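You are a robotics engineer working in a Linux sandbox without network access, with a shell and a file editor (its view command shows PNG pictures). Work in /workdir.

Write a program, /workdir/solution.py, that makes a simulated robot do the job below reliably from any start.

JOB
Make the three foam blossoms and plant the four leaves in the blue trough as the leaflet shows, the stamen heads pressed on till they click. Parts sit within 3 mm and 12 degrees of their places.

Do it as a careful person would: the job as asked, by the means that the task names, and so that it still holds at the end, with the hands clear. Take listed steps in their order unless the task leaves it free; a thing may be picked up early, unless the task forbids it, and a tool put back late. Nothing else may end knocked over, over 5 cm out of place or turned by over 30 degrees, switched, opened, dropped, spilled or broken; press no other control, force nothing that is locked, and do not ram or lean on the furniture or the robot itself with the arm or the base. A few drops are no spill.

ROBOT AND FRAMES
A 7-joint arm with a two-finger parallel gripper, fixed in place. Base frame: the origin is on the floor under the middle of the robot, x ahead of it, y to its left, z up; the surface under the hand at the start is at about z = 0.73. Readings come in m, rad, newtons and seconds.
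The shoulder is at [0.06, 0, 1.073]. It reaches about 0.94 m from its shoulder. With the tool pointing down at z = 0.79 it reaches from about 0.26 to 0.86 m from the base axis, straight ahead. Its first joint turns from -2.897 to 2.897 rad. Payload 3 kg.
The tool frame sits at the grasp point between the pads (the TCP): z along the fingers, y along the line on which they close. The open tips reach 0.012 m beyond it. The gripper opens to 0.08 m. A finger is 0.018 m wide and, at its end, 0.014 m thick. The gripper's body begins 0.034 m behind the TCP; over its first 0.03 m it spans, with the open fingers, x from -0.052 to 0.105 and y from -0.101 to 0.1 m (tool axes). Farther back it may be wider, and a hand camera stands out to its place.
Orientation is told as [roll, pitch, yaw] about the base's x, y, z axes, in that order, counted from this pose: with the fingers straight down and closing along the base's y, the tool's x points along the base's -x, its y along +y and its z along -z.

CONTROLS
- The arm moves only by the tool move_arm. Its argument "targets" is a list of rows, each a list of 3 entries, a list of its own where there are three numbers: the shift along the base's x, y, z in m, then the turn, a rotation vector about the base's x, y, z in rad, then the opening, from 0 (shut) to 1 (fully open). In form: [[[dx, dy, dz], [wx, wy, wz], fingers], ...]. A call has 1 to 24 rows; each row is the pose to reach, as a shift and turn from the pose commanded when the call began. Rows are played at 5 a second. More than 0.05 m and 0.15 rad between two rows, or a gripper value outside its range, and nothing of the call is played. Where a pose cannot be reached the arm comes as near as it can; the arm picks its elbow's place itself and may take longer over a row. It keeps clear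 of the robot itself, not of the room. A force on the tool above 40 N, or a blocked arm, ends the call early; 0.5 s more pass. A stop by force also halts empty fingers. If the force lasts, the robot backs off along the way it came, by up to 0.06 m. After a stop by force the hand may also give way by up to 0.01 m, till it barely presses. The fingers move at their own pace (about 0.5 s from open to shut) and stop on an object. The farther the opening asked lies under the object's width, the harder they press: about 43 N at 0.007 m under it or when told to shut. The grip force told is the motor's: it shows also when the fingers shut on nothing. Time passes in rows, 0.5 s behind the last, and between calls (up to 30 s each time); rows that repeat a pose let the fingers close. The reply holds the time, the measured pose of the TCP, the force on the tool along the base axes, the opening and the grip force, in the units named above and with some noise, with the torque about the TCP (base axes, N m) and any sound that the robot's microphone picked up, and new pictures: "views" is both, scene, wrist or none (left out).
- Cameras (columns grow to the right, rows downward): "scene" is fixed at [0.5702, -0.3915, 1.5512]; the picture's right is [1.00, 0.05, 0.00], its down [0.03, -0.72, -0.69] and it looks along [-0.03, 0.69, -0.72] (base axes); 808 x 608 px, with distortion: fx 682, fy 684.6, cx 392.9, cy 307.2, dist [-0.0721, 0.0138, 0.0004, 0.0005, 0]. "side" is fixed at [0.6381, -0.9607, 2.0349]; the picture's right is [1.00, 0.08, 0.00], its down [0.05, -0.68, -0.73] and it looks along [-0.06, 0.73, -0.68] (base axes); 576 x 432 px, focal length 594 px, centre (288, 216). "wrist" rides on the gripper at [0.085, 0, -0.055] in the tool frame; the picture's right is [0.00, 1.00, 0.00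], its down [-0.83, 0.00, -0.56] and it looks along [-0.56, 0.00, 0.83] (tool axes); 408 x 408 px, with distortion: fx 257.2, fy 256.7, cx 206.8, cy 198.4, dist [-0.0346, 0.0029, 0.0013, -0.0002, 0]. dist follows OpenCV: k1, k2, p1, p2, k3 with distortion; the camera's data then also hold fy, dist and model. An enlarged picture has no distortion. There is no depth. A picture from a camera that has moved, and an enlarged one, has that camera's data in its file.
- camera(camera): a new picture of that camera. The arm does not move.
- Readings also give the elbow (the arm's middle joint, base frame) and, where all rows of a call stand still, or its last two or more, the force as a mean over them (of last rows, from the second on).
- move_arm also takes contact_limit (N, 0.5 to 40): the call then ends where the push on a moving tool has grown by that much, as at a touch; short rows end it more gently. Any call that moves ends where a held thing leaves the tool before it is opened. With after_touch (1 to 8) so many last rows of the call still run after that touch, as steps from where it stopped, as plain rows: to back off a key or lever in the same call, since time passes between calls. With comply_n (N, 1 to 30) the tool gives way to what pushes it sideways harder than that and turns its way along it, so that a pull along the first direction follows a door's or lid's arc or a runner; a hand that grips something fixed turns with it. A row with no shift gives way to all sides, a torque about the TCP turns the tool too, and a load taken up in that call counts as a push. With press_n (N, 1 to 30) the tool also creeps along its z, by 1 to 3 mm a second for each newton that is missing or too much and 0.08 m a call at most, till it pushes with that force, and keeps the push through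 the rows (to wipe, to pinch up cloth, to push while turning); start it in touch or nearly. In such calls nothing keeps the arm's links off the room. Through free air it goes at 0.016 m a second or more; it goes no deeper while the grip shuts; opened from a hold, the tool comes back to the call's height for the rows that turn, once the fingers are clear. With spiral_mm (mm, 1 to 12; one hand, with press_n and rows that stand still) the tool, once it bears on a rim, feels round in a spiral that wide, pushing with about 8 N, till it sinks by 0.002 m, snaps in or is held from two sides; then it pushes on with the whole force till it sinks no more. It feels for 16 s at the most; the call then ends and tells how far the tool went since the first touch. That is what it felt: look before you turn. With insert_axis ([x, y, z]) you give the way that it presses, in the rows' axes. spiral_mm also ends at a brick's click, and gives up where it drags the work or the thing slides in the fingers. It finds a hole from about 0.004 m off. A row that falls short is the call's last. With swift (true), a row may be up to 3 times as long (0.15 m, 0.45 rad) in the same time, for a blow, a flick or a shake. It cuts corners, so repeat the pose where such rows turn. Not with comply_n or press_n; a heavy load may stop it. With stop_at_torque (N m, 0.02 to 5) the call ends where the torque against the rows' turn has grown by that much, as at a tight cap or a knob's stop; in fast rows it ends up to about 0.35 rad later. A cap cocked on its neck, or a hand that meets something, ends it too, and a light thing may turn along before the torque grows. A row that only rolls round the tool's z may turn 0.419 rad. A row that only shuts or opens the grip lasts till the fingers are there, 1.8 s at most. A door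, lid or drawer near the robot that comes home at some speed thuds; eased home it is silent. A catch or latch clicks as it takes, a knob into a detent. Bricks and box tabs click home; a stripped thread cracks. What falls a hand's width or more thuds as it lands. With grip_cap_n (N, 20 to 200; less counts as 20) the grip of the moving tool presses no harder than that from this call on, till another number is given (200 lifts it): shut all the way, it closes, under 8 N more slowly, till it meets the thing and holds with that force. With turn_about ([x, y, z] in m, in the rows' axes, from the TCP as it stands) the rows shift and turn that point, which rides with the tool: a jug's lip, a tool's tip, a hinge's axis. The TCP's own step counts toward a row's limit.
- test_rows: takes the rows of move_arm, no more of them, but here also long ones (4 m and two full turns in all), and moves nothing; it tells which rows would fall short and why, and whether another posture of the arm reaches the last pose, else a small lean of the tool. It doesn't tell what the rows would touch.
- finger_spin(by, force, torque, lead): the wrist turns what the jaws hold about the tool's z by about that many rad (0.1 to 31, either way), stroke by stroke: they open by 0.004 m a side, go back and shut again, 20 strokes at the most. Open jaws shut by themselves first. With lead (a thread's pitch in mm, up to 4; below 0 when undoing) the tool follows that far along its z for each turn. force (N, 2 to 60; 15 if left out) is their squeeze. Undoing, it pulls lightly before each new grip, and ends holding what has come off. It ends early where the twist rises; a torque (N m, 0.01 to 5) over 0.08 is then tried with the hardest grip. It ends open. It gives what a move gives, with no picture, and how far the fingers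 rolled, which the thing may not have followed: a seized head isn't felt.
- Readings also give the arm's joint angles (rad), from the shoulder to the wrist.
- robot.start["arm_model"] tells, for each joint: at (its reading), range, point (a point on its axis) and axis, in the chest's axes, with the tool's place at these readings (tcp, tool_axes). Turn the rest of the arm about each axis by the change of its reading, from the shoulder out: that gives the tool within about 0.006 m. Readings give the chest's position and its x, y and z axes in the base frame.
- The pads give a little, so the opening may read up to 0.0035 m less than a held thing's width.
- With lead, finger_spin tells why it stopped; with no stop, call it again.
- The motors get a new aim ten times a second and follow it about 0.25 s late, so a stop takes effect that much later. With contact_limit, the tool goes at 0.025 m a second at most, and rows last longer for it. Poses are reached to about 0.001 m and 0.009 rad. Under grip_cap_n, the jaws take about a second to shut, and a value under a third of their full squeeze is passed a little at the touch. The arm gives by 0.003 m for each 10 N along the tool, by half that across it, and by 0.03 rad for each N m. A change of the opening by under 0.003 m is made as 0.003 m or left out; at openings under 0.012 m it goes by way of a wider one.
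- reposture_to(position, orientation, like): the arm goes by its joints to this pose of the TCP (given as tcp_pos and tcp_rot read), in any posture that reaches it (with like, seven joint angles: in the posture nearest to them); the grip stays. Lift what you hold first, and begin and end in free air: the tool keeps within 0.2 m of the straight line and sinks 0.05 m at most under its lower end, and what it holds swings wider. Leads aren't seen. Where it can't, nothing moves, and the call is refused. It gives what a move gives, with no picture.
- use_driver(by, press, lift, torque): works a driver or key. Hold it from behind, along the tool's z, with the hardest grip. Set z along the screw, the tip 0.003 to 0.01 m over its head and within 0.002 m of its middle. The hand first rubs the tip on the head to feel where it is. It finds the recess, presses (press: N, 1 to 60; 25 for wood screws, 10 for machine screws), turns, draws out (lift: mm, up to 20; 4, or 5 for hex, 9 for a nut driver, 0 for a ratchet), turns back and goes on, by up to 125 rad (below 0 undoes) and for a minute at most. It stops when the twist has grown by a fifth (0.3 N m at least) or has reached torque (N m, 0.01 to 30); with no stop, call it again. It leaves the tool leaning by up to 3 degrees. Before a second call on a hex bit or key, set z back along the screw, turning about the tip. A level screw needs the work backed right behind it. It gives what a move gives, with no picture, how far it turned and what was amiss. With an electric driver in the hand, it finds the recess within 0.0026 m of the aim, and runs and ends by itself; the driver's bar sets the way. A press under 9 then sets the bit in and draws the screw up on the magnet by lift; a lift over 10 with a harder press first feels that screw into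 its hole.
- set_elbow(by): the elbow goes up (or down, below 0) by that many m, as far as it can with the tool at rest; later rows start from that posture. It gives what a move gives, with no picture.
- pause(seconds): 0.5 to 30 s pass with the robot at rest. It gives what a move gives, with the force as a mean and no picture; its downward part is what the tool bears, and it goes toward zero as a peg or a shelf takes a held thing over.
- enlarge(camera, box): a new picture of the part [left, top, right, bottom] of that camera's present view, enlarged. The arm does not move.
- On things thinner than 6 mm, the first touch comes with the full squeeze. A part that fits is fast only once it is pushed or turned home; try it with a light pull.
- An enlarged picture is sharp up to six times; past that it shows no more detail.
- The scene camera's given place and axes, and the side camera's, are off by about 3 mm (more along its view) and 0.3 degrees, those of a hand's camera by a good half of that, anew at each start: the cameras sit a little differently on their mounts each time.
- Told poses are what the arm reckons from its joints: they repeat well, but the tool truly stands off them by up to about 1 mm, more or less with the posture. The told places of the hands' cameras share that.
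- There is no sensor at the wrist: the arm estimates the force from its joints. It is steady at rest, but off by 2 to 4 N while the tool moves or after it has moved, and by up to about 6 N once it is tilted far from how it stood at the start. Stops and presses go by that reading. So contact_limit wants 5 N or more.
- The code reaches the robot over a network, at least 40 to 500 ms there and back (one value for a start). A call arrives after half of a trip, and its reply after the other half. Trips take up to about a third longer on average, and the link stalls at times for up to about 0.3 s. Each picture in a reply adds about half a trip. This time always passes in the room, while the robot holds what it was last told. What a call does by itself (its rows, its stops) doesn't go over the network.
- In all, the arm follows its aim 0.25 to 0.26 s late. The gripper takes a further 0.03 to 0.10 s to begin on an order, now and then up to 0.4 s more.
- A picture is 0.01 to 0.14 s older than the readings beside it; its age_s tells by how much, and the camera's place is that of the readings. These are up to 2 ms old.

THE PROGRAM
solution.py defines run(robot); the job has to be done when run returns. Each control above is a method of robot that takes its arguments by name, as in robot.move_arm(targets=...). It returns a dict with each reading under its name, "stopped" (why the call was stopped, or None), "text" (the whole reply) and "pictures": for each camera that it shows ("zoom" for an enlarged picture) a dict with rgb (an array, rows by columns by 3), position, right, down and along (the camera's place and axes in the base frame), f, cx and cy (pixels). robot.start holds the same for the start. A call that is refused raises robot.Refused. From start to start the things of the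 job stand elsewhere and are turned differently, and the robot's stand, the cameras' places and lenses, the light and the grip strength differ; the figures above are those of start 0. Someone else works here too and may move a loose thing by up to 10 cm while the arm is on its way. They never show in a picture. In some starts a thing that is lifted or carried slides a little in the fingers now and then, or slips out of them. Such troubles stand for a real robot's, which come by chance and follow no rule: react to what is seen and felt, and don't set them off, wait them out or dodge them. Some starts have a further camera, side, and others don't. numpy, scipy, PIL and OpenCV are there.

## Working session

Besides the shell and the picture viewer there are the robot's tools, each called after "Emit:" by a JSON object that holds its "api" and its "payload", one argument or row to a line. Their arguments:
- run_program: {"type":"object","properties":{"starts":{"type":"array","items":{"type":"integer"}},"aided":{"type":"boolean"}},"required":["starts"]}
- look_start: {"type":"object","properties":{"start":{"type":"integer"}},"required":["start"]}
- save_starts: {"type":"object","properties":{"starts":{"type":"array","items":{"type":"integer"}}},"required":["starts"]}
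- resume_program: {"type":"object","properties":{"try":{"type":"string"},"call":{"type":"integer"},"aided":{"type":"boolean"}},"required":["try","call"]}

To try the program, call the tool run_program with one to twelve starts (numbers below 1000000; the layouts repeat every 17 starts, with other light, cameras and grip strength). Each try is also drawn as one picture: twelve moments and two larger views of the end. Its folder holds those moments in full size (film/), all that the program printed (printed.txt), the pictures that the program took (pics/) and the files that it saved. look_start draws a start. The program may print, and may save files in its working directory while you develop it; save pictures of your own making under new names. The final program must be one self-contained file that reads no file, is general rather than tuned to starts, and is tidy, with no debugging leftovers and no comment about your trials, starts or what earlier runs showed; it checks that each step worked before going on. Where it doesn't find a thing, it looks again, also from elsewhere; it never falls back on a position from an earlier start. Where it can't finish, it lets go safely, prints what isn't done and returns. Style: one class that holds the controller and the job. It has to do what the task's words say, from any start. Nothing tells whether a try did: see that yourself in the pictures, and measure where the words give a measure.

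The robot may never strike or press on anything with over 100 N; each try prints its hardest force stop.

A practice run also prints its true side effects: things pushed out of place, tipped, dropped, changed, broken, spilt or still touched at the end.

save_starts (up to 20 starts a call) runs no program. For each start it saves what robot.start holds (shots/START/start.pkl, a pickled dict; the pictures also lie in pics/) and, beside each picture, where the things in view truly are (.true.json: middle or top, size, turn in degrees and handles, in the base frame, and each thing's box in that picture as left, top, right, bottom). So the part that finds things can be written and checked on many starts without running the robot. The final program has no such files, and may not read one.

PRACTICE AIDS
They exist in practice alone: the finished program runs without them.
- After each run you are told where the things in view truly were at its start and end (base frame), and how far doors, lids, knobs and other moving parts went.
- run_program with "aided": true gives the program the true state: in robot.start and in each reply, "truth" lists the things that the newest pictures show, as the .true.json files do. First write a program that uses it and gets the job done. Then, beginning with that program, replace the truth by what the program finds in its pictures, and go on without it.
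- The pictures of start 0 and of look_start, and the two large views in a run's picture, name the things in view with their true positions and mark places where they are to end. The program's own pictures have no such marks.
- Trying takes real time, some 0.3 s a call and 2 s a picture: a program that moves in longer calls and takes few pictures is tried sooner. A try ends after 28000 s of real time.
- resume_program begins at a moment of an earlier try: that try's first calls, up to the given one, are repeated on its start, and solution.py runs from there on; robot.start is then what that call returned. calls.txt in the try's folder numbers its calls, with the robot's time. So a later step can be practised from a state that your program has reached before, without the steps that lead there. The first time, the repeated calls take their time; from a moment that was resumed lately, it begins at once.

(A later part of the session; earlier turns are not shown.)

```bash
cd /workdir; cat src/a_geom.py src/b_kit.py src/c_view.py src/d_fit.py src/f_arm.py
```

```text
"""Builds the foam blossom kit: leaves, calyxes, petal layers and stamen heads, in the leaflet's order."""
import re
from contextlib import suppress
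from types import SimpleNamespace as Record

import cv2
import numpy as np
from scipy.ndimage import distance_transform_edt
from scipy.spatial import cKDTree
from scipy.spatial.transform import Rotation

MM = 0.001
UP = np.array([0.0, 0.0, 1.0])


# ---------------------------------------------------------------- poses (4 x 4 matrices)

def unit(v):
    v = np.asarray(v, float)
    return v / np.maximum(np.linalg.norm(v, axis=-1, keepdims=True), 1e-12)


def pose(position=(0, 0, 0), axes=np.eye(3)):
    T = np.eye(4)
    T[:3, :3], T[:3, 3] = axes, position
    return T


def turn(vector):
    return pose(axes=cv2.Rodrigues(np.asarray(vector, float))[0])


def spin(degrees):
    return turn(UP * np.radians(degrees))


def shifted(T, shift):
    return pose(shift) @ T


def nudged(T, step, pivot=(0, 0, 0)):
    """T shifted by step[:3] and turned by step[3:6], in the outer frame, about a pivot of its own."""
    return pose(apply(T, pivot) + step[:3], turn(step[3:6])[:3, :3] @ T[:3, :3]) @ inverse(pose(pivot))


def inverse(T):
    return np.linalg.inv(T)


def apply(T, points):
    return np.asarray(points, float) @ T[:3, :3].T + T[:3, 3]


def rotation_between(A, B):
    return Rotation.from_matrix(B[:3, :3] @ A[:3, :3].T).as_rotvec()


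def distance(A, B):
    return float(np.linalg.norm(A[:3, 3] - B[:3, 3]))


def angle(a, b):
    return float(np.degrees(np.arccos(np.clip(unit(a) @ unit(b), -1, 1))))


def heading(v):
    return float(np.degrees(np.arctan2(v[1], v[0])))


def bearing(degrees):
    return np.array([np.cos(np.radians(degrees)), np.sin(np.radians(degrees)), 0.0])


def levelled(T, height):
    """T set upright at that height."""
    return pose(np.r_[T[:2, 3], height]) @ spin(heading(T[:3, 0]))


def wrapped(degrees, period=360.0):
    return (degrees + period / 2) % period - period / 2


def frame(z, x):
    """Axes with the given z, and x as near to the given one as can be."""
    z = unit(z)
    y = unit(np.cross(z, x))
    return np.column_stack([np.cross(y, z), y, z])


# ---------------------------------------------------------------- meshes (built in mm)

def grid_faces(rows, columns, closed):
    i, j = np.meshgrid(np.arange(rows - 1), np.arange(columns - (not closed)), indexing="ij")
    a, b = (i * columns + j).ravel(), (i * columns + (j + 1) % columns).ravel()
    return np.concatenate([np.column_stack([a, b, b + columns]), np.column_stack([a, b + columns, a + columns])])


def surface(points, closed=False):
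    points = np.asarray(points, float)
    return points.reshape(-1, 3), grid_faces(*points.shape[:2], closed)


def lathe(profile, at=(0, 0), sides=20):
    """The solid of revolution of (radius, height) pairs."""
    a = np.linspace(0, 2 * np.pi, sides, endpoint=False)
    rings = [np.column_stack([at[0] + max(r, 0.01) * np.cos(a), at[1] + max(r, 0.01) * np.sin(a), z + 0 * a])
             for r, z in profile]
    return surface(rings, closed=True)


def spread_out(points, count):
    """So many of the points, as far apart as may be."""
    chosen, apart = [], np.linalg.norm(points - points.mean(0), axis=1) + 1
    for _ in range(count):
        chosen.append(points[apart.argmax()])
        apart = np.minimum(apart, np.linalg.norm(points - chosen[-1], axis=1))
    return np.array(chosen)


def mesh(pieces, spacing, crease=35):
    """Joins pieces, and lays sample points along all edges that could show as a contour."""
    starts = np.cumsum([0] + [len(v) for v, _ in pieces])
    vertices = np.concatenate([v for v, _ in pieces]) * MM
    faces = np.concatenate([f + s for (_, f), s in zip(pieces, starts)])
    corners = vertices[faces]
    normals = unit(np.cross(corners[:, 1] - corners[:, 0], corners[:, 2] - corners[:, 0]) * 1e9)
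    sides = {}
    for index, face in enumerate(faces):
        for k in range(3):
            sides.setdefault(tuple(sorted((face[k], face[k - 1]))), []).append(index)
    ends, beside = np.array(list(sides)), np.array([(f[0], f[-1]) for f in sides.values()])
    bend = np.sum(normals[beside[:, 0]] * normals[beside[:, 1]], 1)
    sharp = (beside[:, 0] == beside[:, 1]) | (bend < np.cos(np.radians(crease)))
    length = np.linalg.norm(vertices[ends[:, 1]] - vertices[ends[:, 0]], axis=1) / MM
    count = np.ceil(length / spacing).astype(int) * (length > 0.1) * (sharp | (bend < 0.99999))
    edge = np.repeat(np.arange(len(ends)), count)
    share = np.concatenate([(np.arange(n) + 0.5) / n for n in count if n])[:, None]
    first, second = vertices[ends[edge, 0]], vertices[ends[edge, 1]]
    points = first + (second - first) * share
    return Record(vertices=vertices, faces=faces, normals=normals, points=points, tangents=unit(second - first),
                  beside=beside[edge], sharp=sharp[edge], hull=spread_out(points, 120),
                  middle=(vertices.min(0) + vertices.max(0)) / 2)


# ---------------------------------------------------------------- the kit (mm)
# The trough's frame: origin in the middle of the soil, x along it to the right, y towards the leaflet.

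HOLES = ((-125, -30), (-45, -30), (45, -30), (125, -30))
LEAF_HEADINGS = (-145, -105, -75, -35)
STEMS = ((-95, 22, 30), (0, 22, 48), (95, 22, 30))
PIN_LENGTH, LEAF_PIN, SHANK = 40.3, 16 * MM, 12 * MM
LAYERS = ("calyx", "large", "medium", "small")
NAMES = dict(leaf="leaf", calyx="calyx", large="large petal layer", medium="medium petal layer",
             small="small petal layer", head="stamen head")
LAYER_HEADINGS = dict(calyx=0, large=0, medium=36, small=0)
HUBS = dict(calyx=(7.55, 11.8), large=(6.2, 7.2), medium=(6.2, 7.2), small=(6.2, 7.2))
# A blade: its thickness, its cupping, and along its rib the radius, the height and the half width.
BLADES = dict(
    calyx=(0.6, 0.19, [(5.3, 9.7, 3.5), (7.1, 9.8, 4.5), (8.9, 9.7, 4.7), (11.2, 9.4, 4.0), (13.6, 9.0, 2.7),
                       (15.3, 8.6, 1.5), (16.5, 8.3, 0.6), (17.1, 8.1, 0.1)]),
    large=(0.95, 0.1, [(5.0, 1.3, 2.5), (9.3, 1.3, 6.5), (13.6, 1.8, 8.3), (19.2, 3.2, 10.1), (24.4, 5.8, 10.6),
                       (27.6, 8.7, 8.4), (29.3, 11.1, 5.0), (30.0, 12.3, 0.6)]),
    medium=(0.95, 0.1, [(3.9, 0.9, 2.5), (8.0, 1.2, 5.3), (12.0, 1.9, 7.0), (17.1, 3.7, 8.8), (21.4, 6.9, 8.8),
                        (23.7, 10.3, 6.7), (24.5, 12.9, 4.1), (24.6, 14.2, 0.6)]),
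    small=(0.95, 0.12, [(3.6, 1.1, 2.0), (7.2, 1.1, 4.3), (10.8, 2.0, 5.8), (15.0, 4.5, 7.3), (18.1, 8.2, 6.9),
                        (19.6, 11.5, 5.1), (20.0, 14.0, 3.2), (20.1, 15.2, 0.4)]),
    leaf=(0.8, 0.16, [(1.1, 9.5, 2.5), (8.3, 14.1, 9.1), (15.9, 17.8, 12.9), (26.6, 21.6, 13.6), (37.7, 23.8, 10.2),
                      (46.2, 24.4, 5.9), (51.9, 24.2, 2.3), (54.7, 24.0, 0.3)]))


def blade(kind, degrees=0):
    thickness, cupping, stations = BLADES[kind]
    radius, height, half = np.array(stations).T[:, :, None]
    slope = np.arctan2(np.gradient(height, axis=0), np.gradient(radius, axis=0))
    across = np.array([-1, -0.5, 0, 0.5, 1, 1, 0.5, 0, -0.5, -1])
    lift = cupping * half * across ** 2 + np.repeat([0.5, -0.5], 5) * thickness
    points = np.dstack([radius - np.sin(slope) * lift, half * across, height + np.cos(slope) * lift])
    return surface(apply(spin(degrees), points), closed=True)


def part_mesh(kind):
    if kind == "leaf":
        return mesh([lathe([(0, -16), (1.55, -16), (3, -14), (3, 0), (6, 0), (6, 17), (4, 20), (0, 20)], sides=16),
                     blade(kind)], 1.5)
    if kind == "head":
        return mesh([lathe([(2.2, 1), (3.2, 0), (5.6, 0), (6.1, 0.5), (6.1, 8.1), (6, 8.1), (5.6, 10.9), (4.9, 10.9),
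                            (7.7, 21), (7.1, 22.2), (3.6, 23.6), (0, 24.4)])], 1.0)
    radius, height = HUBS[kind]
    hub = lathe([(2.18, 0), (radius, 0), (radius, height), (2.18, height), (2.18, 0)])
    return mesh([hub] + [blade(kind, 72 * k) for k in range(5)], 1.5)


def trough_mesh():
    def outline(length, width, radius, z):
        return [(sx * (length - radius) + radius * np.cos(a), sy * (width - radius) + radius * np.sin(a), z)
                for k, (sx, sy) in enumerate([(1, 1), (-1, 1), (-1, -1), (1, -1)])
                for a in (np.linspace(0, 1, 5) + k) * np.pi / 2]
    pieces = [surface([outline(147, 50, 12, -40), outline(147, 50, 12, 0), outline(142.8, 45.8, 7.9, 0)], closed=True),
              surface([outline(142.8, 45.8, 7.9, -0.01), outline(0.04, 0.04, 0.02, -0.01)], closed=True)]
    pieces += [lathe([(5.25, 0), (3.2, 0)], hole, 16) for hole in HOLES]
    return mesh(pieces + stem_pieces(), 3)


def stem_pieces():
    return [lathe([(2.9, 0), (2.9, z - 5), (5.6, z), (1.75, z), (1.75, z + PIN_LENGTH - 2), (0.4, z + PIN_LENGTH)],
                  (x, y), 12) for x, y, z in STEMS]


MODELS = {kind: part_mesh(kind) for kind in LAYERS + ("leaf", "head")}
MODELS.update(trough=trough_mesh(), stems=mesh(stem_pieces(), 1))


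# ---------------------------------------------------------------- pictures

def make_view(picture):
    """A picture as a pinhole view, with its colours in Lab."""
    rgb = np.ascontiguousarray(picture["rgb"])
    focal = np.array([picture["f"], picture.get("fy", picture["f"])], float)
    centre = np.array([picture["cx"], picture["cy"]], float) - 0.5
    if "dist" in picture:
        matrix = np.array([[focal[0], 0, centre[0]], [0, focal[1], centre[1]], [0, 0, 1]])
        maps = cv2.initUndistortRectifyMap(matrix, np.array(picture["dist"], float), None, matrix,
                                           rgb.shape[1::-1], cv2.CV_32FC1)
        rgb = cv2.remap(rgb, *maps, cv2.INTER_CUBIC, borderMode=cv2.BORDER_REPLICATE)
    axes = Rotation.from_matrix(np.column_stack([picture[k] for k in ("right", "down", "along")])).as_matrix()
    told = pose(picture["position"], axes)
    lab = cv2.cvtColor(cv2.GaussianBlur(rgb.astype(np.float32) / 255, (0, 0), 0.7), cv2.COLOR_RGB2Lab)
    return Record(rgb=rgb, lab=lab, focal=focal, centre=centre, told=told, eye=told, size=np.array(rgb.shape[1::-1]),
                  screens=[], depth=np.full(rgb.shape[:2], 9, np.float32))


def pixels(view, points, eye=None):
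    eye = view.eye if eye is None else eye
    local = (np.asarray(points, float) - eye[:3, 3]) @ eye[:3, :3]
    return local[..., :2] / np.maximum(local[..., 2:], 1e-3) * view.focal + view.centre


def rays(view, uv):
    flat = (np.asarray(uv, float) - view.centre) / view.focal
    return unit(np.concatenate([flat, np.ones_like(flat[..., :1])], -1) @ view.eye[:3, :3].T)


def at_height(view, uv, z):
    ray = rays(view, uv)
    return view.eye[:3, 3] + ray * (z - view.eye[2, 3]) / np.minimum(ray[..., 2:], -1e-3)


def sample(image, uv):
    flat = np.asarray(uv, np.float32).reshape(-1, 2)
    padded = np.resize(flat, (len(flat) // 512 + 1, 512, 2))
    values = cv2.remap(image, padded, None, cv2.INTER_LINEAR, borderMode=cv2.BORDER_REPLICATE)
    return values.reshape(-1, *image.shape[2:])[:len(flat)].reshape(*np.shape(uv)[:-1], *image.shape[2:])


def in_picture(view, uv, margin=2):
    return np.all((uv >= margin) & (uv <= view.size - 1 - margin), -1)


def in_sight(view, points):
    """Whether each point lies in the picture, with no known part and no screen (a pose and boxes) before it."""
    uv = pixels(view, points)
    seen = in_picture(view, uv) & (sample(view.depth, uv) > np.linalg.norm(points - view.eye[:3, 3], axis=-1))
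    for T, solids in view.screens:
        seen &= ~screened(apply(inverse(T), view.eye[:3, 3]), apply(inverse(T), points), solids)
    return seen


def silhouette(view, model, T):
    mask = np.zeros(view.rgb.shape[:2], np.uint8)
    uv = np.clip(pixels(view, apply(T, model.vertices)), -2000, 3000)
    for triangle in np.round(uv[model.faces] * 8).astype(np.int32):
        cv2.fillConvexPoly(mask, triangle, 1, shift=3)
    return mask


def behind(view, parts):
    """The view, told which of these parts shows at each pixel (from 1 on) and how far it is."""
    image = np.full((*view.rgb.shape[:2], 2), (9, 0), np.float32)
    corners = [apply(part.pose, MODELS[part.kind].vertices)[MODELS[part.kind].faces] for part in parts]
    owner = np.repeat(np.arange(len(parts)) + 1.0, [len(each) for each in corners])
    corners = np.concatenate([np.zeros((0, 3, 3))] + corners)
    uv, far = np.clip(pixels(view, corners), -2000, 3000), np.linalg.norm(corners - view.eye[:3, 3], axis=2).max(1)
    shown = np.flatnonzero(in_picture(view, uv, -20).any(1))
    for k in shown[np.argsort(-far[shown])]:
        cv2.fillConvexPoly(image, np.round(uv[k] * 8).astype(np.int32), (far[k], owner[k]), shift=3)
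    return Record(**{**vars(view), "depth": cv2.erode(image[..., 0], np.ones((9, 9))),
                     "owner": image[..., 1].astype(int)})


def contour(view, model, T):
    """The model's sample points that show as edges: their numbers, pixels and normals in the picture."""
    eye = apply(inverse(T), view.eye[:3, 3])
    corners = model.vertices[model.faces] - eye
    facing = np.sum(model.normals * corners[:, 0], 1) < 0
    index = np.flatnonzero(model.sharp | (facing[model.beside[:, 0]] != facing[model.beside[:, 1]]))
    points = apply(T, model.points[index])
    uv, keep = pixels(view, points), in_sight(view, points)
    index, uv = index[keep], uv[keep]
    sight = model.points[index] - eye
    walls = np.cross(corners, np.roll(corners, 1, 1))
    volume = np.sum(walls[:, 0] * corners[:, 1], 1)
    weights = np.einsum("pk,fck->cpf", sight, walls / np.where(np.abs(volume) < 1e-18, 1e-18, volume)[:, None, None],
                        optimize=True)
    nearer = 1 + 0.5 * MM / np.linalg.norm(sight, axis=1, keepdims=True)
    hidden = np.any((weights.min(0) > 1e-4) & (weights.sum(0) > nearer), 1)
    index, uv = index[~hidden], uv[~hidden]
    along = unit(pixels(view, apply(T, model.points[index] + model.tangents[index] * 1e-4)) - uv)
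    return index, uv, np.column_stack([along[:, 1], -along[:, 0]])


def nearest_edges(view, uv, normals, reach):
    """How far along each normal the best colour edge lies (pixels), and how strong it is."""
    reach = int(np.ceil(reach))
    steps = np.arange(-reach - 2, reach + 3)
    line = uv[:, None] + steps[None, :, None] * normals[:, None]
    side = normals[:, None, ::-1] * [1.2, -1.2]
    colours = (sample(view.lab, line - side) + sample(view.lab, line) + sample(view.lab, line + side)) / 3
    slope = np.linalg.norm((colours[:, 2:] - colours[:, :-2]) * [0.7, 1, 1], axis=2)
    middle = slope[:, 1:-1]
    peaks = (middle >= slope[:, :-2]) & (middle >= slope[:, 2:])
    merit = peaks * np.sqrt(middle) * np.exp(-0.5 * (steps[2:-2] / (0.6 * reach)) ** 2)
    best, rows = merit.argmax(1), np.arange(len(uv))
    before, peak, after = slope[rows, best], slope[rows, best + 1], slope[rows, best + 2]
    fraction = 0.5 * (before - after) / np.minimum(before - 2 * peak + after, -1e-6)
    return best - reach + np.clip(fraction, -0.5, 0.5), peak * peaks[rows, best]


# ---------------------------------------------------------------- fitting models to pictures

REACHES, FINE_REACHES = (3, 2, 1.2, 0.7, 0.5), (3, 2, 1.2, 0.7, 0.4, 0.25)


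def squashed(T, axis, share):
    """T with the thing squeezed by that share along the axis, about its own origin."""
    return pose(T[:3, 3], (np.eye(3) - share * np.outer(axis, axis)) @ T[:3, :3])


def edge_equations(view, model, T, reach):
    """For each edge point seen: the point, its pixel's gradient, the miss in pixels and a weight."""
    index, uv, normals = contour(view, model, T)
    points = apply(T, model.points[index])
    if not len(index):
        return points, points, np.zeros(0), np.zeros(0), 1.0
    local = apply(inverse(view.eye), points)
    scaled = normals * view.focal / local[:, 2:]
    gradient = np.column_stack([scaled, -np.sum(scaled * local[:, :2], 1) / local[:, 2]]) @ view.eye[:3, :3].T
    reach = max(2.0, reach * view.focal[0] / np.median(local[:, 2]))
    miss, strength = nearest_edges(view, uv, normals, reach)
    return points, gradient, miss, np.clip((strength - 1) / 8, 0, 1), reach


def robust_step(jacobian, miss, weight, scale, stiffness, offset):
    """Least squares that discounts stray edges, with a pull of offset + step towards nil."""
    step = np.zeros(jacobian.shape[1])
    for widen in (4, 2, 1.4, 1, 1, 1):
        trust = jacobian.T * (weight / (1 + ((miss - jacobian @ step) / (scale * widen)) ** 2))
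        step = np.linalg.solve(trust @ jacobian + np.diag(stiffness), trust @ miss - stiffness * offset)
    return step


def refine(model, T, views, reaches=REACHES, shift=5.0, tilt=20.0, twist=20.0, axes=None, pivot=(0, 0, 0),
           axis=UP, squash=0.0, squash_doubt=1e-5):
    """Moves the model till its contours lie on the pictures' edges, turning it about a pivot of its own.
    Doubts and reaches are in mm and degrees. The shift's doubt may differ along the given axes, or else
    across and along the line of sight."""
    doubt, offset = np.r_[np.ones(3) * shift * MM, np.radians([tilt, tilt, twist]), squash_doubt], np.zeros(7)
    if axes is None:
        axes = frame(apply(T, model.middle) - views[0].eye[:3, 3], views[0].eye[:3, 0])
    for reach in reaches:
        rows = []
        for view in views:
            points, gradient, miss, weight, span = edge_equations(view, model, squashed(T, axis, squash), reach * MM)
            jacobian = np.column_stack([gradient @ axes, np.cross(points - apply(T, pivot), gradient),
                                        -(gradient @ axis) * ((points - T[:3, 3]) @ axis)])
            rows.append((jacobian, miss, weight * 0.2, np.full(len(miss), max(0.5, span / 5))))
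        step = robust_step(*map(np.concatenate, zip(*rows)), doubt ** -2.0, offset)
        offset += step
        T, squash = nudged(T, np.r_[axes @ step[:3], step[3:6]], pivot), squash + step[6]
    return Record(pose=T, squash=squash,
                  fit=edge_fit(model, squashed(T, axis, squash), views, min(0.7, 1.4 * reaches[-1])))


def edge_fit(model, T, views, reach=0.7):
    """The share of the model's contour that lies on an edge."""
    hits = []
    for view in views:
        _, _, miss, weight, span = edge_equations(view, model, T, reach * MM)
        hits.append((np.abs(miss) < 0.65 * span) * np.minimum(1, 3 * weight))
    hits = np.concatenate(hits)
    return float(hits.sum() / max(len(hits), 30))


# ---------------------------------------------------------------- the arm's joints

def make_arm(start, world):
    """The arm in the given frame, and the mast on its stand. The limits leave out an elbow that is straight or at
    the mast, a straight wrist and a hand folded back."""
    model = start["arm_model"]
    chest = inverse(world) @ pose(start["chest position"], np.transpose(start["chest axes"]))
    limits = np.transpose(model["range"]) + [[0.06], [-0.06]]
    limits[1, 0], limits[0, 1], limits[0, 3], limits[:, 5] = 1.98, -0.9, 0.66, (0.1, 2.5)
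    return Record(at=np.array(model["at"]), limits=limits, points=apply(chest, model["point"]),
                  axes=unit(model["axis"] @ chest[:3, :3].T), ahead=heading(chest[:3, 0]),
                  mast=apply(chest, (-0.165, 0.17, 0)),
                  tool=chest @ pose(model["tcp"], np.transpose(model["tool_axes"])))


def forward(arm, postures):
    """For each posture: the tool's pose, and a point and the axis of each joint."""
    chain = np.tile(np.eye(4), (len(postures), 1, 1))
    points, axes = np.zeros((2, len(postures), 7, 3))
    for k, angles in enumerate((postures - arm.at).T[:, :, None, None]):
        points[:, k] = chain[:, :3, :3] @ arm.points[k] + chain[:, :3, 3]
        axes[:, k] = chain[:, :3, :3] @ arm.axes[k]
        generator = np.zeros((4, 4))
        generator[:3] = np.column_stack([np.cross(np.eye(3), arm.axes[k]), np.cross(arm.points[k], arm.axes[k])])
        chain = chain @ (np.eye(4) + np.sin(angles) * generator + (1 - np.cos(angles)) * (generator @ generator))
    return chain @ arm.tool, points, axes


def solve(arm, goals, postures, rounds=30, ease=0.15):
    """Postures near the given ones that reach the goals, eased off the joints' ends, and whether they do."""
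    low, high = arm.limits
    for k in range(rounds + 1):
        tools, points, axes = forward(arm, postures)
        turns = Rotation.from_matrix(goals[..., :3, :3] @ tools[:, :3, :3].transpose(0, 2, 1)).as_rotvec()
        miss = np.hstack([goals[..., :3, 3] - tools[:, :3, 3], 0.3 * turns])
        if k == rounds:
            return postures, np.linalg.norm(miss, axis=1) < 1.5 * MM
        jacobian = np.concatenate([np.cross(axes, tools[:, None, :3, 3] - points), 0.3 * axes], 2).transpose(0, 2, 1)
        free = np.where((postures <= low) | (postures >= high), 0.1, 1.0)[:, None]
        weighted = (jacobian * free).transpose(0, 2, 1)
        pseudo = weighted @ np.linalg.inv(jacobian @ weighted + 1e-4 * np.eye(6))
        drift = ease * (k < rounds - 4) * (np.clip(postures, low + 0.6, high - 0.6) - postures)
        step = drift + (pseudo @ (miss - (jacobian @ drift[..., None])[..., 0])[..., None])[..., 0]
        postures = np.clip(postures + step / np.maximum(1, np.abs(step).max(1, keepdims=True) / 0.35), low, high)


def within_reach(arm, tools):
    """A quick test that sorts out poses for which the wrist would be too far from the shoulder."""
    span = tools[:, :3, 3] - 0.207 * tools[:, :3, 2] - arm.points[1]
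    along = np.sum(span * tools[:, :3, 2], 1)
    return np.hypot(along, np.linalg.norm(np.cross(span, tools[:, :3, 2]), axis=1) - 0.088) < 0.714


def postures_for(arm, tools, present):
    """For each pose several postures, found from the present one and from some usual ones, and which reach it."""
    usual = np.array([[0, 0.5, 0, 1.7, wrist, 1.0, roll] for wrist in (-1.8, 0, 1.8) for roll in (-2.3, 0.7)])
    seeds = np.tile(np.vstack([present, usual]), (len(tools), 1, 1))
    away = tools[:, :3, 3] - arm.points[0]
    seeds[:, 1:, 0] = np.radians(wrapped(np.degrees(np.arctan2(away[:, 1], away[:, 0])) - arm.ahead))[:, None]
    postures, reached = solve(arm, np.repeat(tools, seeds.shape[1], 0), seeds.reshape(-1, 7))
    return postures.reshape(seeds.shape), reached.reshape(seeds.shape[:2])


def strain(arm, postures):
    """Nil in an easy posture, and up to about one with a joint at its end or the elbow swung far out."""
    slack = np.minimum(postures - arm.limits[0], arm.limits[1] - postures)
    slack[..., 3] += 0.15
    return (np.sum(np.maximum(0, 1 - slack / 0.35) ** 2, -1)
            + 4 * np.clip(np.abs(postures[..., 2] * postures[..., 1]) - 1, 0, 0.5) ** 2)
```

```bash
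cd /workdir; cat src/g_room.py src/h_parts.py src/q_job.py src/e_find.py
```

```text
# ---------------------------------------------------------------- room and hand as boxes (built in mm)

def boxes(*rows):
    """Boxes from rows of x, y and z ranges."""
    return np.array(rows, float).reshape(-1, 3, 2) * MM


def box_gap(points, box):
    gap = -np.inf
    for k in range(3):
        gap = np.maximum(gap, np.maximum(box[k, 0] - points[..., k], points[..., k] - box[k, 1]))
    return gap


def box_corners(box):
    return np.array(np.meshgrid(*box)).reshape(3, -1).T


def chain_points(corners, spacing):
    """Points along a line through the corners."""
    corners = np.array(corners, float)
    return np.concatenate([np.linspace(a, b, int(np.linalg.norm(b - a) / spacing) + 2)
                           for a, b in zip(corners, corners[1:])]) * MM


def top_edges(box, spacing):
    return chain_points(box_corners(box)[[1, 3, 7, 5, 1]] / MM, spacing)


def screened(eye, points, solids):
    """Whether a box stands between the eye and each point."""
    sight = points - eye
    ends = (solids + [MM, -MM] - eye[..., None, :, None]) / np.where(sight == 0, 1e-9, sight)[..., None, :, None]
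    near, far = ends.min(-1).max(-1), ends.max(-1).min(-1)
    return np.any((near < far) & (far > 0) & (near < 1), -1)


# The work place, in the trough's frame. The bench's box juts out, so that the hand never dips below its front edge.
BENCH, MAT, TROUGH, RACK, *CLOTH, WALL = ROOM = boxes(
    (-1500, 1500, -400, 450, -800, -46), (-420, 380, -190, 130, -60, -40), (-147, 147, -50, 50, -60, 0),
    (186, 214, -149, 90, -60, -22), (280, 345, 215, 290, -60, -22), (345, 400, 192, 260, -60, -24),
    (295, 490, 255, 420, -60, 20), (-2000, 2000, 440, 600, -800, 1500))
BENCH_FRONT = -248 * MM
RACK_HOLES = ((200, -135), (200, -65), (200, 5), (200, 75))
PEGS = ((335, 20), (335, -50), (335, -120))
EDGES = np.concatenate([top_edges(MAT, 8), top_edges(RACK, 5)] + [top_edges(box, 15) for box in CLOTH]
                       + [chain_points([(x, y, -40), (x, y, -33)], 4) for x, y in PEGS])
# The leaflet leans back, and may stand more to the left or to the right: its frame is sheared, its middle always there.
SHEAR = np.array([[1, 0, 0, 0], [0, 1, 0.577, 0.151 - 0.577 * BENCH[2, 1]], [0, 0, 1, 0], [0, 0, 0, 1]])
LEAFLET, LEAFLET_MIDDLE = boxes((-210, 210, 0, 200, -46, 211), (-180, 150, 0, 400, -60, 215))
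MODELS["leaflet"] = mesh([surface(apply(SHEAR, box_corners(LEAFLET)[:4]).reshape(2, 2, 3) / MM)], 6)
STEM_POINTS = np.concatenate([chain_points([(x + side, y - side, 0), (x - side, y + side, z + PIN_LENGTH)], 4)
                              for x, y, z in STEMS for side in (-2, 2)])
TROUGH_POINTS = np.concatenate([STEM_POINTS, top_edges(TROUGH, 5)])
# In the tool's frame: a finger (y counted from its pad), and the rest of the hand.
FINGER = boxes((-8.75, 8.75, 0, 14, -5, 12), (-10, 10, 5, 20, -14, -5), (-11, 11, 10, 26, -34, -14))
PALM = boxes((-23, 23, -102, 102, -60, -34), (-29, 29, -102, 102, -110, -60), (-52, 0, -18, 18, -86, -45),
             (60, 108, -15, 15, -86, -47), (0, 90, -10, 10, -105, -62), (-46, 46, -100, 100, -155, -108))
HAND_CORNERS = np.concatenate([box_corners(box) for box in (*PALM, boxes((-9, 9, -54, 54, 0, 12))[0])])
POINTING_DOWN = pose(axes=np.diag([-1.0, 1.0, -1.0]))
PALM_MARGIN, ARM_MARGIN, PAD_TIP, PAD_HALF, FULL_OPENING = 5 * MM, 12 * MM, 12 * MM, 8.75 * MM, 80 * MM


def finger_boxes(opening):
    right = FINGER + np.array([0, opening / 2, 0])[:, None]
    left = right.copy()
    left[:, 1] = -right[:, 1, ::-1]
    return np.concatenate([right, left])


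def room_gap(points):
    return np.min([box_gap(points, box) for box in ROOM]
                  + [0.85 * box_gap(apply(inverse(SHEAR), points), LEAFLET_MIDDLE)], 0)


def leaflet_ends(box):
    """Points of the leaflet's face to the left and right of its middle."""
    across = np.r_[np.arange(box[0, 0], LEAFLET_MIDDLE[0, 0], 0.013),
                   np.arange(box[0, 1], LEAFLET_MIDDLE[0, 1], -0.013)]
    return apply(SHEAR, [(x, 0, z) for x in across for z in np.linspace(*box[2], 20)])


def support_height(points):
    """The height of what lies under each point."""
    return np.max([np.where(box_gap(points * [1, 1, 0] + UP * box[2, 0], box) <= 0, box[2, 1], BENCH[2, 1])
                   for box in (MAT, TROUGH, RACK)], 0)


def carried(tools, points):
    """Points of the tool's frame, for each of the tool's poses."""
    return points @ tools[:, :3, :3].transpose(0, 2, 1) + tools[:, None, :3, 3]


def points_gap(tools, narrow, wide, points):
    """How far the hand keeps from the points, at each pose and any opening from narrow to wide."""
    if not len(points):
        return np.ones(len(tools))
    local = ((points - tools[:, None, :3, 3]) @ tools[:, :3, :3]).astype(np.float32)
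    local[..., 1] = np.abs(local[..., 1])
    gaps = [box_gap(local, box).min(1) - PALM_MARGIN for box in PALM]
    narrow, wide = np.reshape(narrow, (-1, 1)) / 2, np.reshape(wide, (-1, 1)) / 2
    local[..., 1] -= np.clip(local[..., 1] - 7 * MM, narrow, wide)
    return np.min(gaps + [box_gap(local, box).min(1) for box in FINGER], 0)


def nearby_gap(tools, opening, points):
    """As points_gap, for many poses and points: those far from the hand are left out."""
    gap, opening = np.ones(len(tools)), np.broadcast_to(opening, len(tools))
    for first in range(0, len(tools), 30):
        batch = slice(first, first + 30)
        hull = carried(tools[batch], HAND_CORNERS).reshape(-1, 3)
        near = points[box_gap(points, np.column_stack([hull.min(0), hull.max(0)])) < 0.03]
        gap[batch] = points_gap(tools[batch], opening[batch], opening[batch], near)
    return gap


def hand_gap(tools, opening, things):
    """How far the hand keeps from the room and from the points of things, at each pose."""
    opening = np.broadcast_to(opening, len(tools))
    spread = opening[:, None, None] / 2 * tools[:, None, :3, 1]
    corners = np.concatenate([box_corners(box) for box in FINGER])
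    fingers = np.hstack([carried(tools, corners) + spread, carried(tools, corners * [1, -1, 1]) - spread])
    palm = carried(tools, np.concatenate([box_corners(box) for box in PALM]))
    gap = np.minimum(room_gap(fingers).min(1), room_gap(palm).min(1) - PALM_MARGIN)
    free = gap > -2 * MM
    gap[free] = np.minimum(gap[free], nearby_gap(tools[free], opening[free], np.concatenate([EDGES, things])))
    return gap


def arm_gap(arm, postures, things):
    """How far the forearm and the wrist keep from the room, the mast and the points of things."""
    tools, points, axes = forward(arm, postures)
    elbow, wrist = points[:, 3], points[:, 4]
    balls = np.stack([elbow + (wrist - elbow) * share for share in (0, 0.25, 0.5, 0.75, 1)]
                     + [wrist + side * 0.065 * axes[:, 5] for side in (-1, 1)]
                     + [tools[:, :3, 3] - back * tools[:, :3, 2] for back in (0.252, 0.207, 0.162)], 1)
    radii = np.array([90, 75, 70, 70, 62, 55, 55, 55, 60, 52]) * MM
    nearest = np.minimum(cKDTree(things).query(balls)[0], np.linalg.norm((balls - arm.mast)[..., :2], axis=2) - 0.035)
    return (np.minimum(room_gap(balls), nearest) - radii).min(1) - ARM_MARGIN


# ---------------------------------------------------------------- telling parts from what they lie on

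BACKDROP_TINTS = np.array([(0.2, -0.32), (0.06, 0.03), (0.23, -0.26), (-0.06, 0.04), (0.04, -0.03)])


def backdrop(view):
    """What each pixel would show without the parts: 0 hidden or unknown, 1 wood, 2 mat, 3 soil, 4 trough, 5 floor."""
    uv = np.dstack(np.meshgrid(*[np.arange(0.5, n, 2) for n in view.size]))
    eye, bench, mat, soil = view.eye[:3, 3], *[at_height(view, uv, box[2, 1]) for box in (BENCH, MAT, TROUGH)]
    label = np.where(bench[..., 1] < BENCH_FRONT, 5, 1)
    label[box_gap(mat, MAT) < 1e-6] = 2
    label[screened(eye, bench, ROOM[3:4] + [-MM, MM])] = 1
    to_trough = inverse(view.screens[1][0])
    label[screened(apply(to_trough, eye), apply(to_trough, bench), ROOM[2:3] + [-MM, MM])] = 4
    label[box_gap(apply(to_trough, soil) * [1, 1, 0] - 0.01 * UP, TROUGH) < -4.2 * MM] = 3
    for T, solids in (view.screens[-1], (np.eye(4), ROOM[4:])):
        label[screened(apply(inverse(T), eye), apply(inverse(T), bench), solids + [-3 * MM, 3 * MM])] = 0
    label[np.abs(bench[..., 0] + 0.02) > 0.592] = 0
    return cv2.resize(label.astype(np.uint8), tuple(view.size), interpolation=cv2.INTER_NEAREST)


def hand_mask(view):
    mask, (T, solids) = np.zeros(view.rgb.shape[:2], np.uint8), view.screens[0]
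    for box in solids[:2 * len(FINGER)] + [-2 * MM, 2 * MM]:
        cv2.fillConvexPoly(mask, cv2.convexHull(pixels(view, apply(T, box_corners(box))).astype(np.int32)), 1)
    return mask > 0


def tints(view):
    """Red and blue against green, as logarithms: these change little with shade."""
    logs = np.log(cv2.GaussianBlur(view.rgb.astype(np.float32), (0, 0), 0.9) + 6)
    return logs[..., ::2] - logs[..., 1:2]


def foreground(view):
    """The pixels that differ from the backdrop, and those of which nothing can be told."""
    label, tint, green = backdrop(view), tints(view), view.rgb[..., 1].astype(np.float32)
    grain = np.linalg.norm(at_height(view, view.centre, MAT[2, 1]) - view.eye[:3, 3]) / view.focal[0] / MM
    blind = (label == 0) | hand_mask(view)
    odd, borders = np.full(label.shape, 9.0), np.zeros(label.shape)
    for k, usual in enumerate(BACKDROP_TINTS, 1):
        plain = (label == k) & (np.linalg.norm(tint - usual, axis=2) < 0.22) & ~blind & (view.owner == 0)
        typical = np.median(np.vstack([tint[plain], np.tile(usual, (200, 1))]), 0)
        way = typical - usual
        share = np.clip((tint - usual) @ way / (way @ way + 1e-6), 0.6 * (np.linalg.norm(way) < 0.09), 1)
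        differs = np.linalg.norm(tint - usual - share[..., None] * way, axis=2)
        if k == 1:
            paler = cv2.morphologyEx(cv2.blur(view.rgb[..., 2], (3, 3)), cv2.MORPH_TOPHAT, disc(11 / grain)) > 18
            differs = np.where(view.rgb[..., 0] > 250,
                               np.maximum(paler & (tint[..., 1] > -0.2), -0.36 - tint[..., 1]), differs)
        if k == 2 and plain.any():
            differs[green > 2.3 * np.median(green[plain])] = 1
        near = cv2.dilate((label == k).astype(np.uint8), disc(2.5 / grain)) > 0
        odd, borders = np.where(near, np.minimum(odd, differs), odd), borders + near
    mask = ((odd > np.where(borders > 1, 0.17, 0.12)) & ~blind).astype(np.uint8)
    mask = cv2.morphologyEx(mask, cv2.MORPH_OPEN, disc(0.7 / grain))
    return cv2.morphologyEx(mask, cv2.MORPH_CLOSE, disc(1.0 / grain)) > 0, blind


def disc(radius):
    return cv2.getStructuringElement(cv2.MORPH_ELLIPSE, (2 * max(1, int(round(radius))) + 1,) * 2)

    # ------------------------------------------------------------ planning

    def free_spots(self, near):
        """A few clear places on the mat, away from all that is tall, and in easy reach."""
        spots = np.array([(x, y, MAT[2, 1])
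                          for x in np.arange(-0.37, 0.34, 0.02) for y in np.arange(-0.14, 0.09, 0.02)])
        spots, points = spots[support_height(spots) == MAT[2, 1]], np.concatenate([EDGES, self.things()])
        low, tall = [cKDTree(some[:, :2]).query(spots[:, :2])[0] for some in (points, points[points[:, 2] > -0.01])]
        reach = np.linalg.norm((spots - self.arm.points[0])[:, :2], axis=1)
        cost = (np.maximum(0, 0.05 - low) * 100 + np.maximum(0, 0.11 - tall) * 40
                + np.maximum(0.08, np.abs(reach - 0.58)) * 12 + np.linalg.norm(spots - near, axis=1))
        best = []
        for _ in range(3):
            best.append(spots[cost.argmin()])
            cost += np.linalg.norm(spots - best[-1], axis=1) < 0.07
        return best

    def targets(self, slot, part):
        """The poses in which the part might be let go: in its place, or where it can be taken better."""
        others = cKDTree(np.concatenate([self.fixed_points(), self.loose_points(part)]))
        aside = part.rests + (stand_targets(self.trough) if part.kind == "leaf" else [])
        aside = [target for target in aside if others.query(part_points(part, target.pose))[0].min() > 0.008]
        end_on = part is self.held and part.kind == "head" and sight_angle(inverse(part.in_hand)) < SIDE_ON - 10
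        return aside + (home_targets(slot, self.trough) if slot.name and not end_on else [])

    def reach_costs(self, tools):
        """Postures for the poses, and their costs; the hand must also get away from there, upwards and backwards."""
        postures, cost = self.best_postures(tools, self.things())
        for away in (shifted(tools, UP * 0.045), backed_off(tools)):
            after, reached = solve(self.arm, away, postures, 10)
            cost += np.where(reached & (np.abs(after - postures).max(1) < 0.6), strain(self.arm, after) / 2, np.inf)
        return postures, cost

    def best_placing(self, part, grasps, targets):
        """The cheapest pair of a grasp and a target, with the arm's postures for taking and for setting down."""
        count, best, held = len(grasps.cost), Record(cost=np.inf), part is self.held
        table = Record(poses=np.array([each.pose for each in targets]),
                       stands=np.array([each.role == "stand" for each in targets]))
        cost = np.add.outer([target.cost for target in targets], grasps.cost).ravel()
        for first in range(0, len(cost), 20000):
            pairs = np.arange(first, min(first + 20000, len(cost)))
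            tools, lifts = pairings(table, grasps, pairs)
            shallow = np.where(lifts < (12 if held else 10.5) * MM, 0.04 * (lifts / MM) ** 2, np.inf)
            cost[pairs] += lean_cost(self.arm, tools) + shallow
        order, fixed, loose = np.flatnonzero(np.isfinite(cost)), self.fixed_points(), self.loose_points(part)
        first, taking = np.tile(self.posture, (count, 1)), np.full(count, 0 if held else np.nan)
        for batch in np.array_split(order[np.argsort(cost[order])], len(order) // 150 + 1):
            if not len(batch) or cost[batch[0]] > best.cost - 0.8:
                break
            batch = batch[~np.isinf(taking[batch % count])]
            cost[batch] += crowding_cost(pairings(table, grasps, batch)[0], grasps.spread[batch % count], fixed, loose)
            batch = batch[np.argsort(cost[batch])[:min(50, np.sum(cost[batch] < best.cost))]]
            if not len(batch):
                continue
            new = np.unique(batch[np.isnan(taking[batch % count])] % count)
            if len(new):
                first[new], taking[new] = self.reach_costs(part.pose @ grasps.tools[new])
            tools, lifts = pairings(table, grasps, batch)
            last, setting = self.reach_costs(tools)
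            total = cost[batch] + taking[batch % count] + setting
            if total.min() < best.cost:
                k = total.argmin()
                target, grasp = Record(**vars(targets[batch[k] // count])), batch[k] % count
                target.pose, target.rise = shifted(target.pose, target.way * lifts[k]), target.rise - lifts[k]
                best = Record(cost=total[k], grasp=chosen(grasps, grasp), target=target,
                              first=first[grasp], last=last[k])
        return best if best.cost < np.inf else None

    def possible(self, part, grasps):
        """Those of the grasps for which there is room; one that would catch another part too is a last resort."""
        place = shifted(part.pose, UP * np.clip(-room_gap(apply(part.pose, MODELS[part.kind].vertices)).min(), -MM, MM))
        grasps, loose = rated(grasps, lean_cost(self.arm, place @ grasps.tools)), self.loose_points(part)
        grasps = rated(grasps, crowding_cost(place @ grasps.tools, grasps.spread, self.fixed_points(), loose))
        near = loose[np.linalg.norm(loose - middle_of(part), axis=1) < 0.045]
        penalty = 8 if self.setbacks(part) > 2 else np.inf
        return rated(grasps, np.where(between_pads(place @ grasps.tools, grasps.spread, near), penalty, 0))

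    def plan(self, part, slot):
        """The grasp that takes the part farthest towards its place. After setbacks, chance has a say."""
        part.rests = rest_targets(part, self.free_spots(middle_of(part)))
        targets, whim = self.targets(slot, part), self.random.normal(size=(3, 3)) * min(1.2, 0.4 * self.setbacks(part))
        grasps = self.possible(part, GRASPS[part.kind])
        placing = self.best_placing(part, rated(grasps, np.sum(grasps.tools[:, :3, :3] * whim, (1, 2))), targets)
        for grasps in makeshift_grasps(part) if not placing else []:
            grasps = self.possible(part, grasps)
            grasps = rated(grasps, np.sum(grasps.tools[:, :3, :3] * whim, (1, 2)))
            if part.kind == "leaf":
                grasps = clear_of("leaf", grasps)
            placing = self.best_placing(part, chosen(grasps, np.argsort(grasps.cost)[:600]),
                                        [target for target in targets if target.role == "rest"])
            if placing:
                break
        if not placing:
            raise Trouble(f"no way to take the {NAMES[part.kind]}")
        return placing

    def setbacks(self, part):
        return sum(np.linalg.norm(point - middle_of(part)) < 0.03 for point in self.awkward)


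# ---------------------------------------------------------------- finding the trough

SOIL_HEIGHT = 0.776


def from_above(view, T, bounds, cell):
    """The picture laid on the xy plane of T, within (left, right, near, far); rows run along y."""
    x, y = np.meshgrid(np.arange(*bounds[:2], cell), np.arange(*bounds[2:], cell))
    points = apply(T, np.dstack([x, y, 0 * x]))
    return sample(view.lab, pixels(view, points)), in_sight(view, points), points


def bare(view):
    """The view with nothing but the hand to hide things."""
    return Record(**{**vars(view), "screens": view.screens[:1]})


def trough_guesses(view, height, count=4):
    """Poses at which the picture shows a bluish, light rim round darker, browner soil; the best first."""
    cell = 3 * MM
    lab, seen, points = from_above(view, pose(UP * height), (-0.3, 1.2, -1.2, 1.2), cell)
    rim_like = (0.5 * lab[..., 0] - lab[..., 1] - lab[..., 2]) * seen
    x, y = np.meshgrid(*[np.arange(-55, 56) * cell / MM] * 2)
    guesses = []
    for degrees in range(0, 180, 3):
        along, across = np.abs(apply(spin(-degrees), np.dstack([x, y, 0 * x]))[..., :2]).transpose(2, 0, 1)
        out = np.maximum(along - 145, across - 48)
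        scores = []
        for side in ((along > across + 97), (along <= across + 97)):
            rim, soil = side & (np.abs(out) < 3), side & (out < -5) & (out > -17)
            scores.append(cv2.filter2D(rim_like, -1, (rim / rim.sum() - soil / soil.sum()).astype(np.float32)))
        score = np.minimum(*scores) + scores[1]
        best = np.unravel_index(score.argmax(), score.shape)
        guesses.append((score[best], pose(points[best]) @ spin(degrees)))
    guesses.sort(key=lambda guess: -guess[0])
    return [T if T[:2, 1] @ T[:2, 3] > 0 else T @ spin(180) for _, T in guesses[:count]]


def spotted_trough(view, world):
    """The trough's best fit, in the base frame, anywhere in a view whose own frame stands at world."""
    view = Record(**{**vars(view), "eye": world @ view.eye,
                     "screens": [(world @ T, box) for T, box in view.screens[:1]]})
    return max((refine(MODELS["trough"], T, [view], (12, 8, 5, 3, 2), shift=20, tilt=0.3, twist=5)
                for T in trough_guesses(view, SOIL_HEIGHT)), key=lambda fit: fit.fit)


def trough_near(view, T):
    """The trough's best fit in a view that has it roughly at T. Its rim's two edges are easily mixed up."""
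    shifts = np.arange(-15, 16, 5) * MM
    return max((refine(MODELS["trough"], T @ pose((x, y, 0)), [view], (4, 3, 2, 1.2), shift=1.5, tilt=0.05, twist=1)
                for x in shifts for y in shifts), key=lambda fit: fit.fit)


def trough_as_seen(view):
    """The trough's best fit, lean and all, in a close view that has it within some millimetres of the origin."""
    best = Record(fit=-1)
    for x, y in sorted(np.ndindex(5, 5), key=lambda cell: np.hypot(cell[0] - 2, cell[1] - 2)):
        fit = Record(pose=pose(np.array([x - 2, y - 2, 0]) * 4 * MM))
        for reaches, shift, tilt in ((REACHES, 1.5, 0.5), (REACHES[2:], 3, 1)):
            fit = refine(MODELS["trough"], fit.pose, [view], reaches, shift=shift, tilt=tilt, twist=tilt)
        best = max(best, fit, key=lambda each: each.fit)
        if best.fit > 0.88:
            break
    return best


def calibrate(views, arm):
    """From views of the trough: how far it, the camera's seat and each joint's zero are off."""
    rows = []
    for view in views:
        fit, (_, (places,), (hinges,)) = trough_as_seen(view), forward(arm, view.posture[None])
        seen, gradient, _, weight, _ = edge_equations(view, MODELS["trough"], fit.pose, 0.5 * MM)
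        points, axes = apply(inverse(fit.pose), seen), view.eye[:3, :3]
        jacobian = np.column_stack([gradient, np.cross(points, gradient), -gradient @ axes,
                                    -np.cross(points - view.eye[:3, 3], gradient) @ axes]
                                   + [-np.cross(points - place, gradient) @ hinge
                                      for place, hinge in zip(places, hinges)])
        rows.append((jacobian, np.sum(gradient * (seen - points), 1), 0.2 * weight * (fit.fit > 0.75)))
    doubt = np.array([30, 30, 30, 0.5, 0.5, 50, 2, 2, 2, 5, 5, 5, 0.1, 3, 3, 3, 3, 3, 1]) * MM
    step = robust_step(*map(np.concatenate, zip(*rows)), 1.5, doubt ** -2.0, np.zeros(len(doubt)))
    return nudged(np.eye(4), step[:6]), nudged(np.eye(4), step[6:12]), step[12:]


def camera_seat(tools, cameras, seat):
    """The told camera's pose in the tool's frame, near the given one, and the steady shift and turn between the two."""
    rows = np.concatenate([np.hstack([tool[:3, :3], np.eye(3)]) for tool in tools])
    gaps = np.concatenate([np.column_stack([(camera - tool @ seat)[:3, 3], rotation_between(tool @ seat, camera)])
                           for tool, camera in zip(tools, cameras)])
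    own, bias = np.linalg.lstsq(rows, gaps, rcond=None)[0].reshape(2, 3, 2).transpose(0, 2, 1).reshape(2, 6)
    return nudged(seat, own), bias
```

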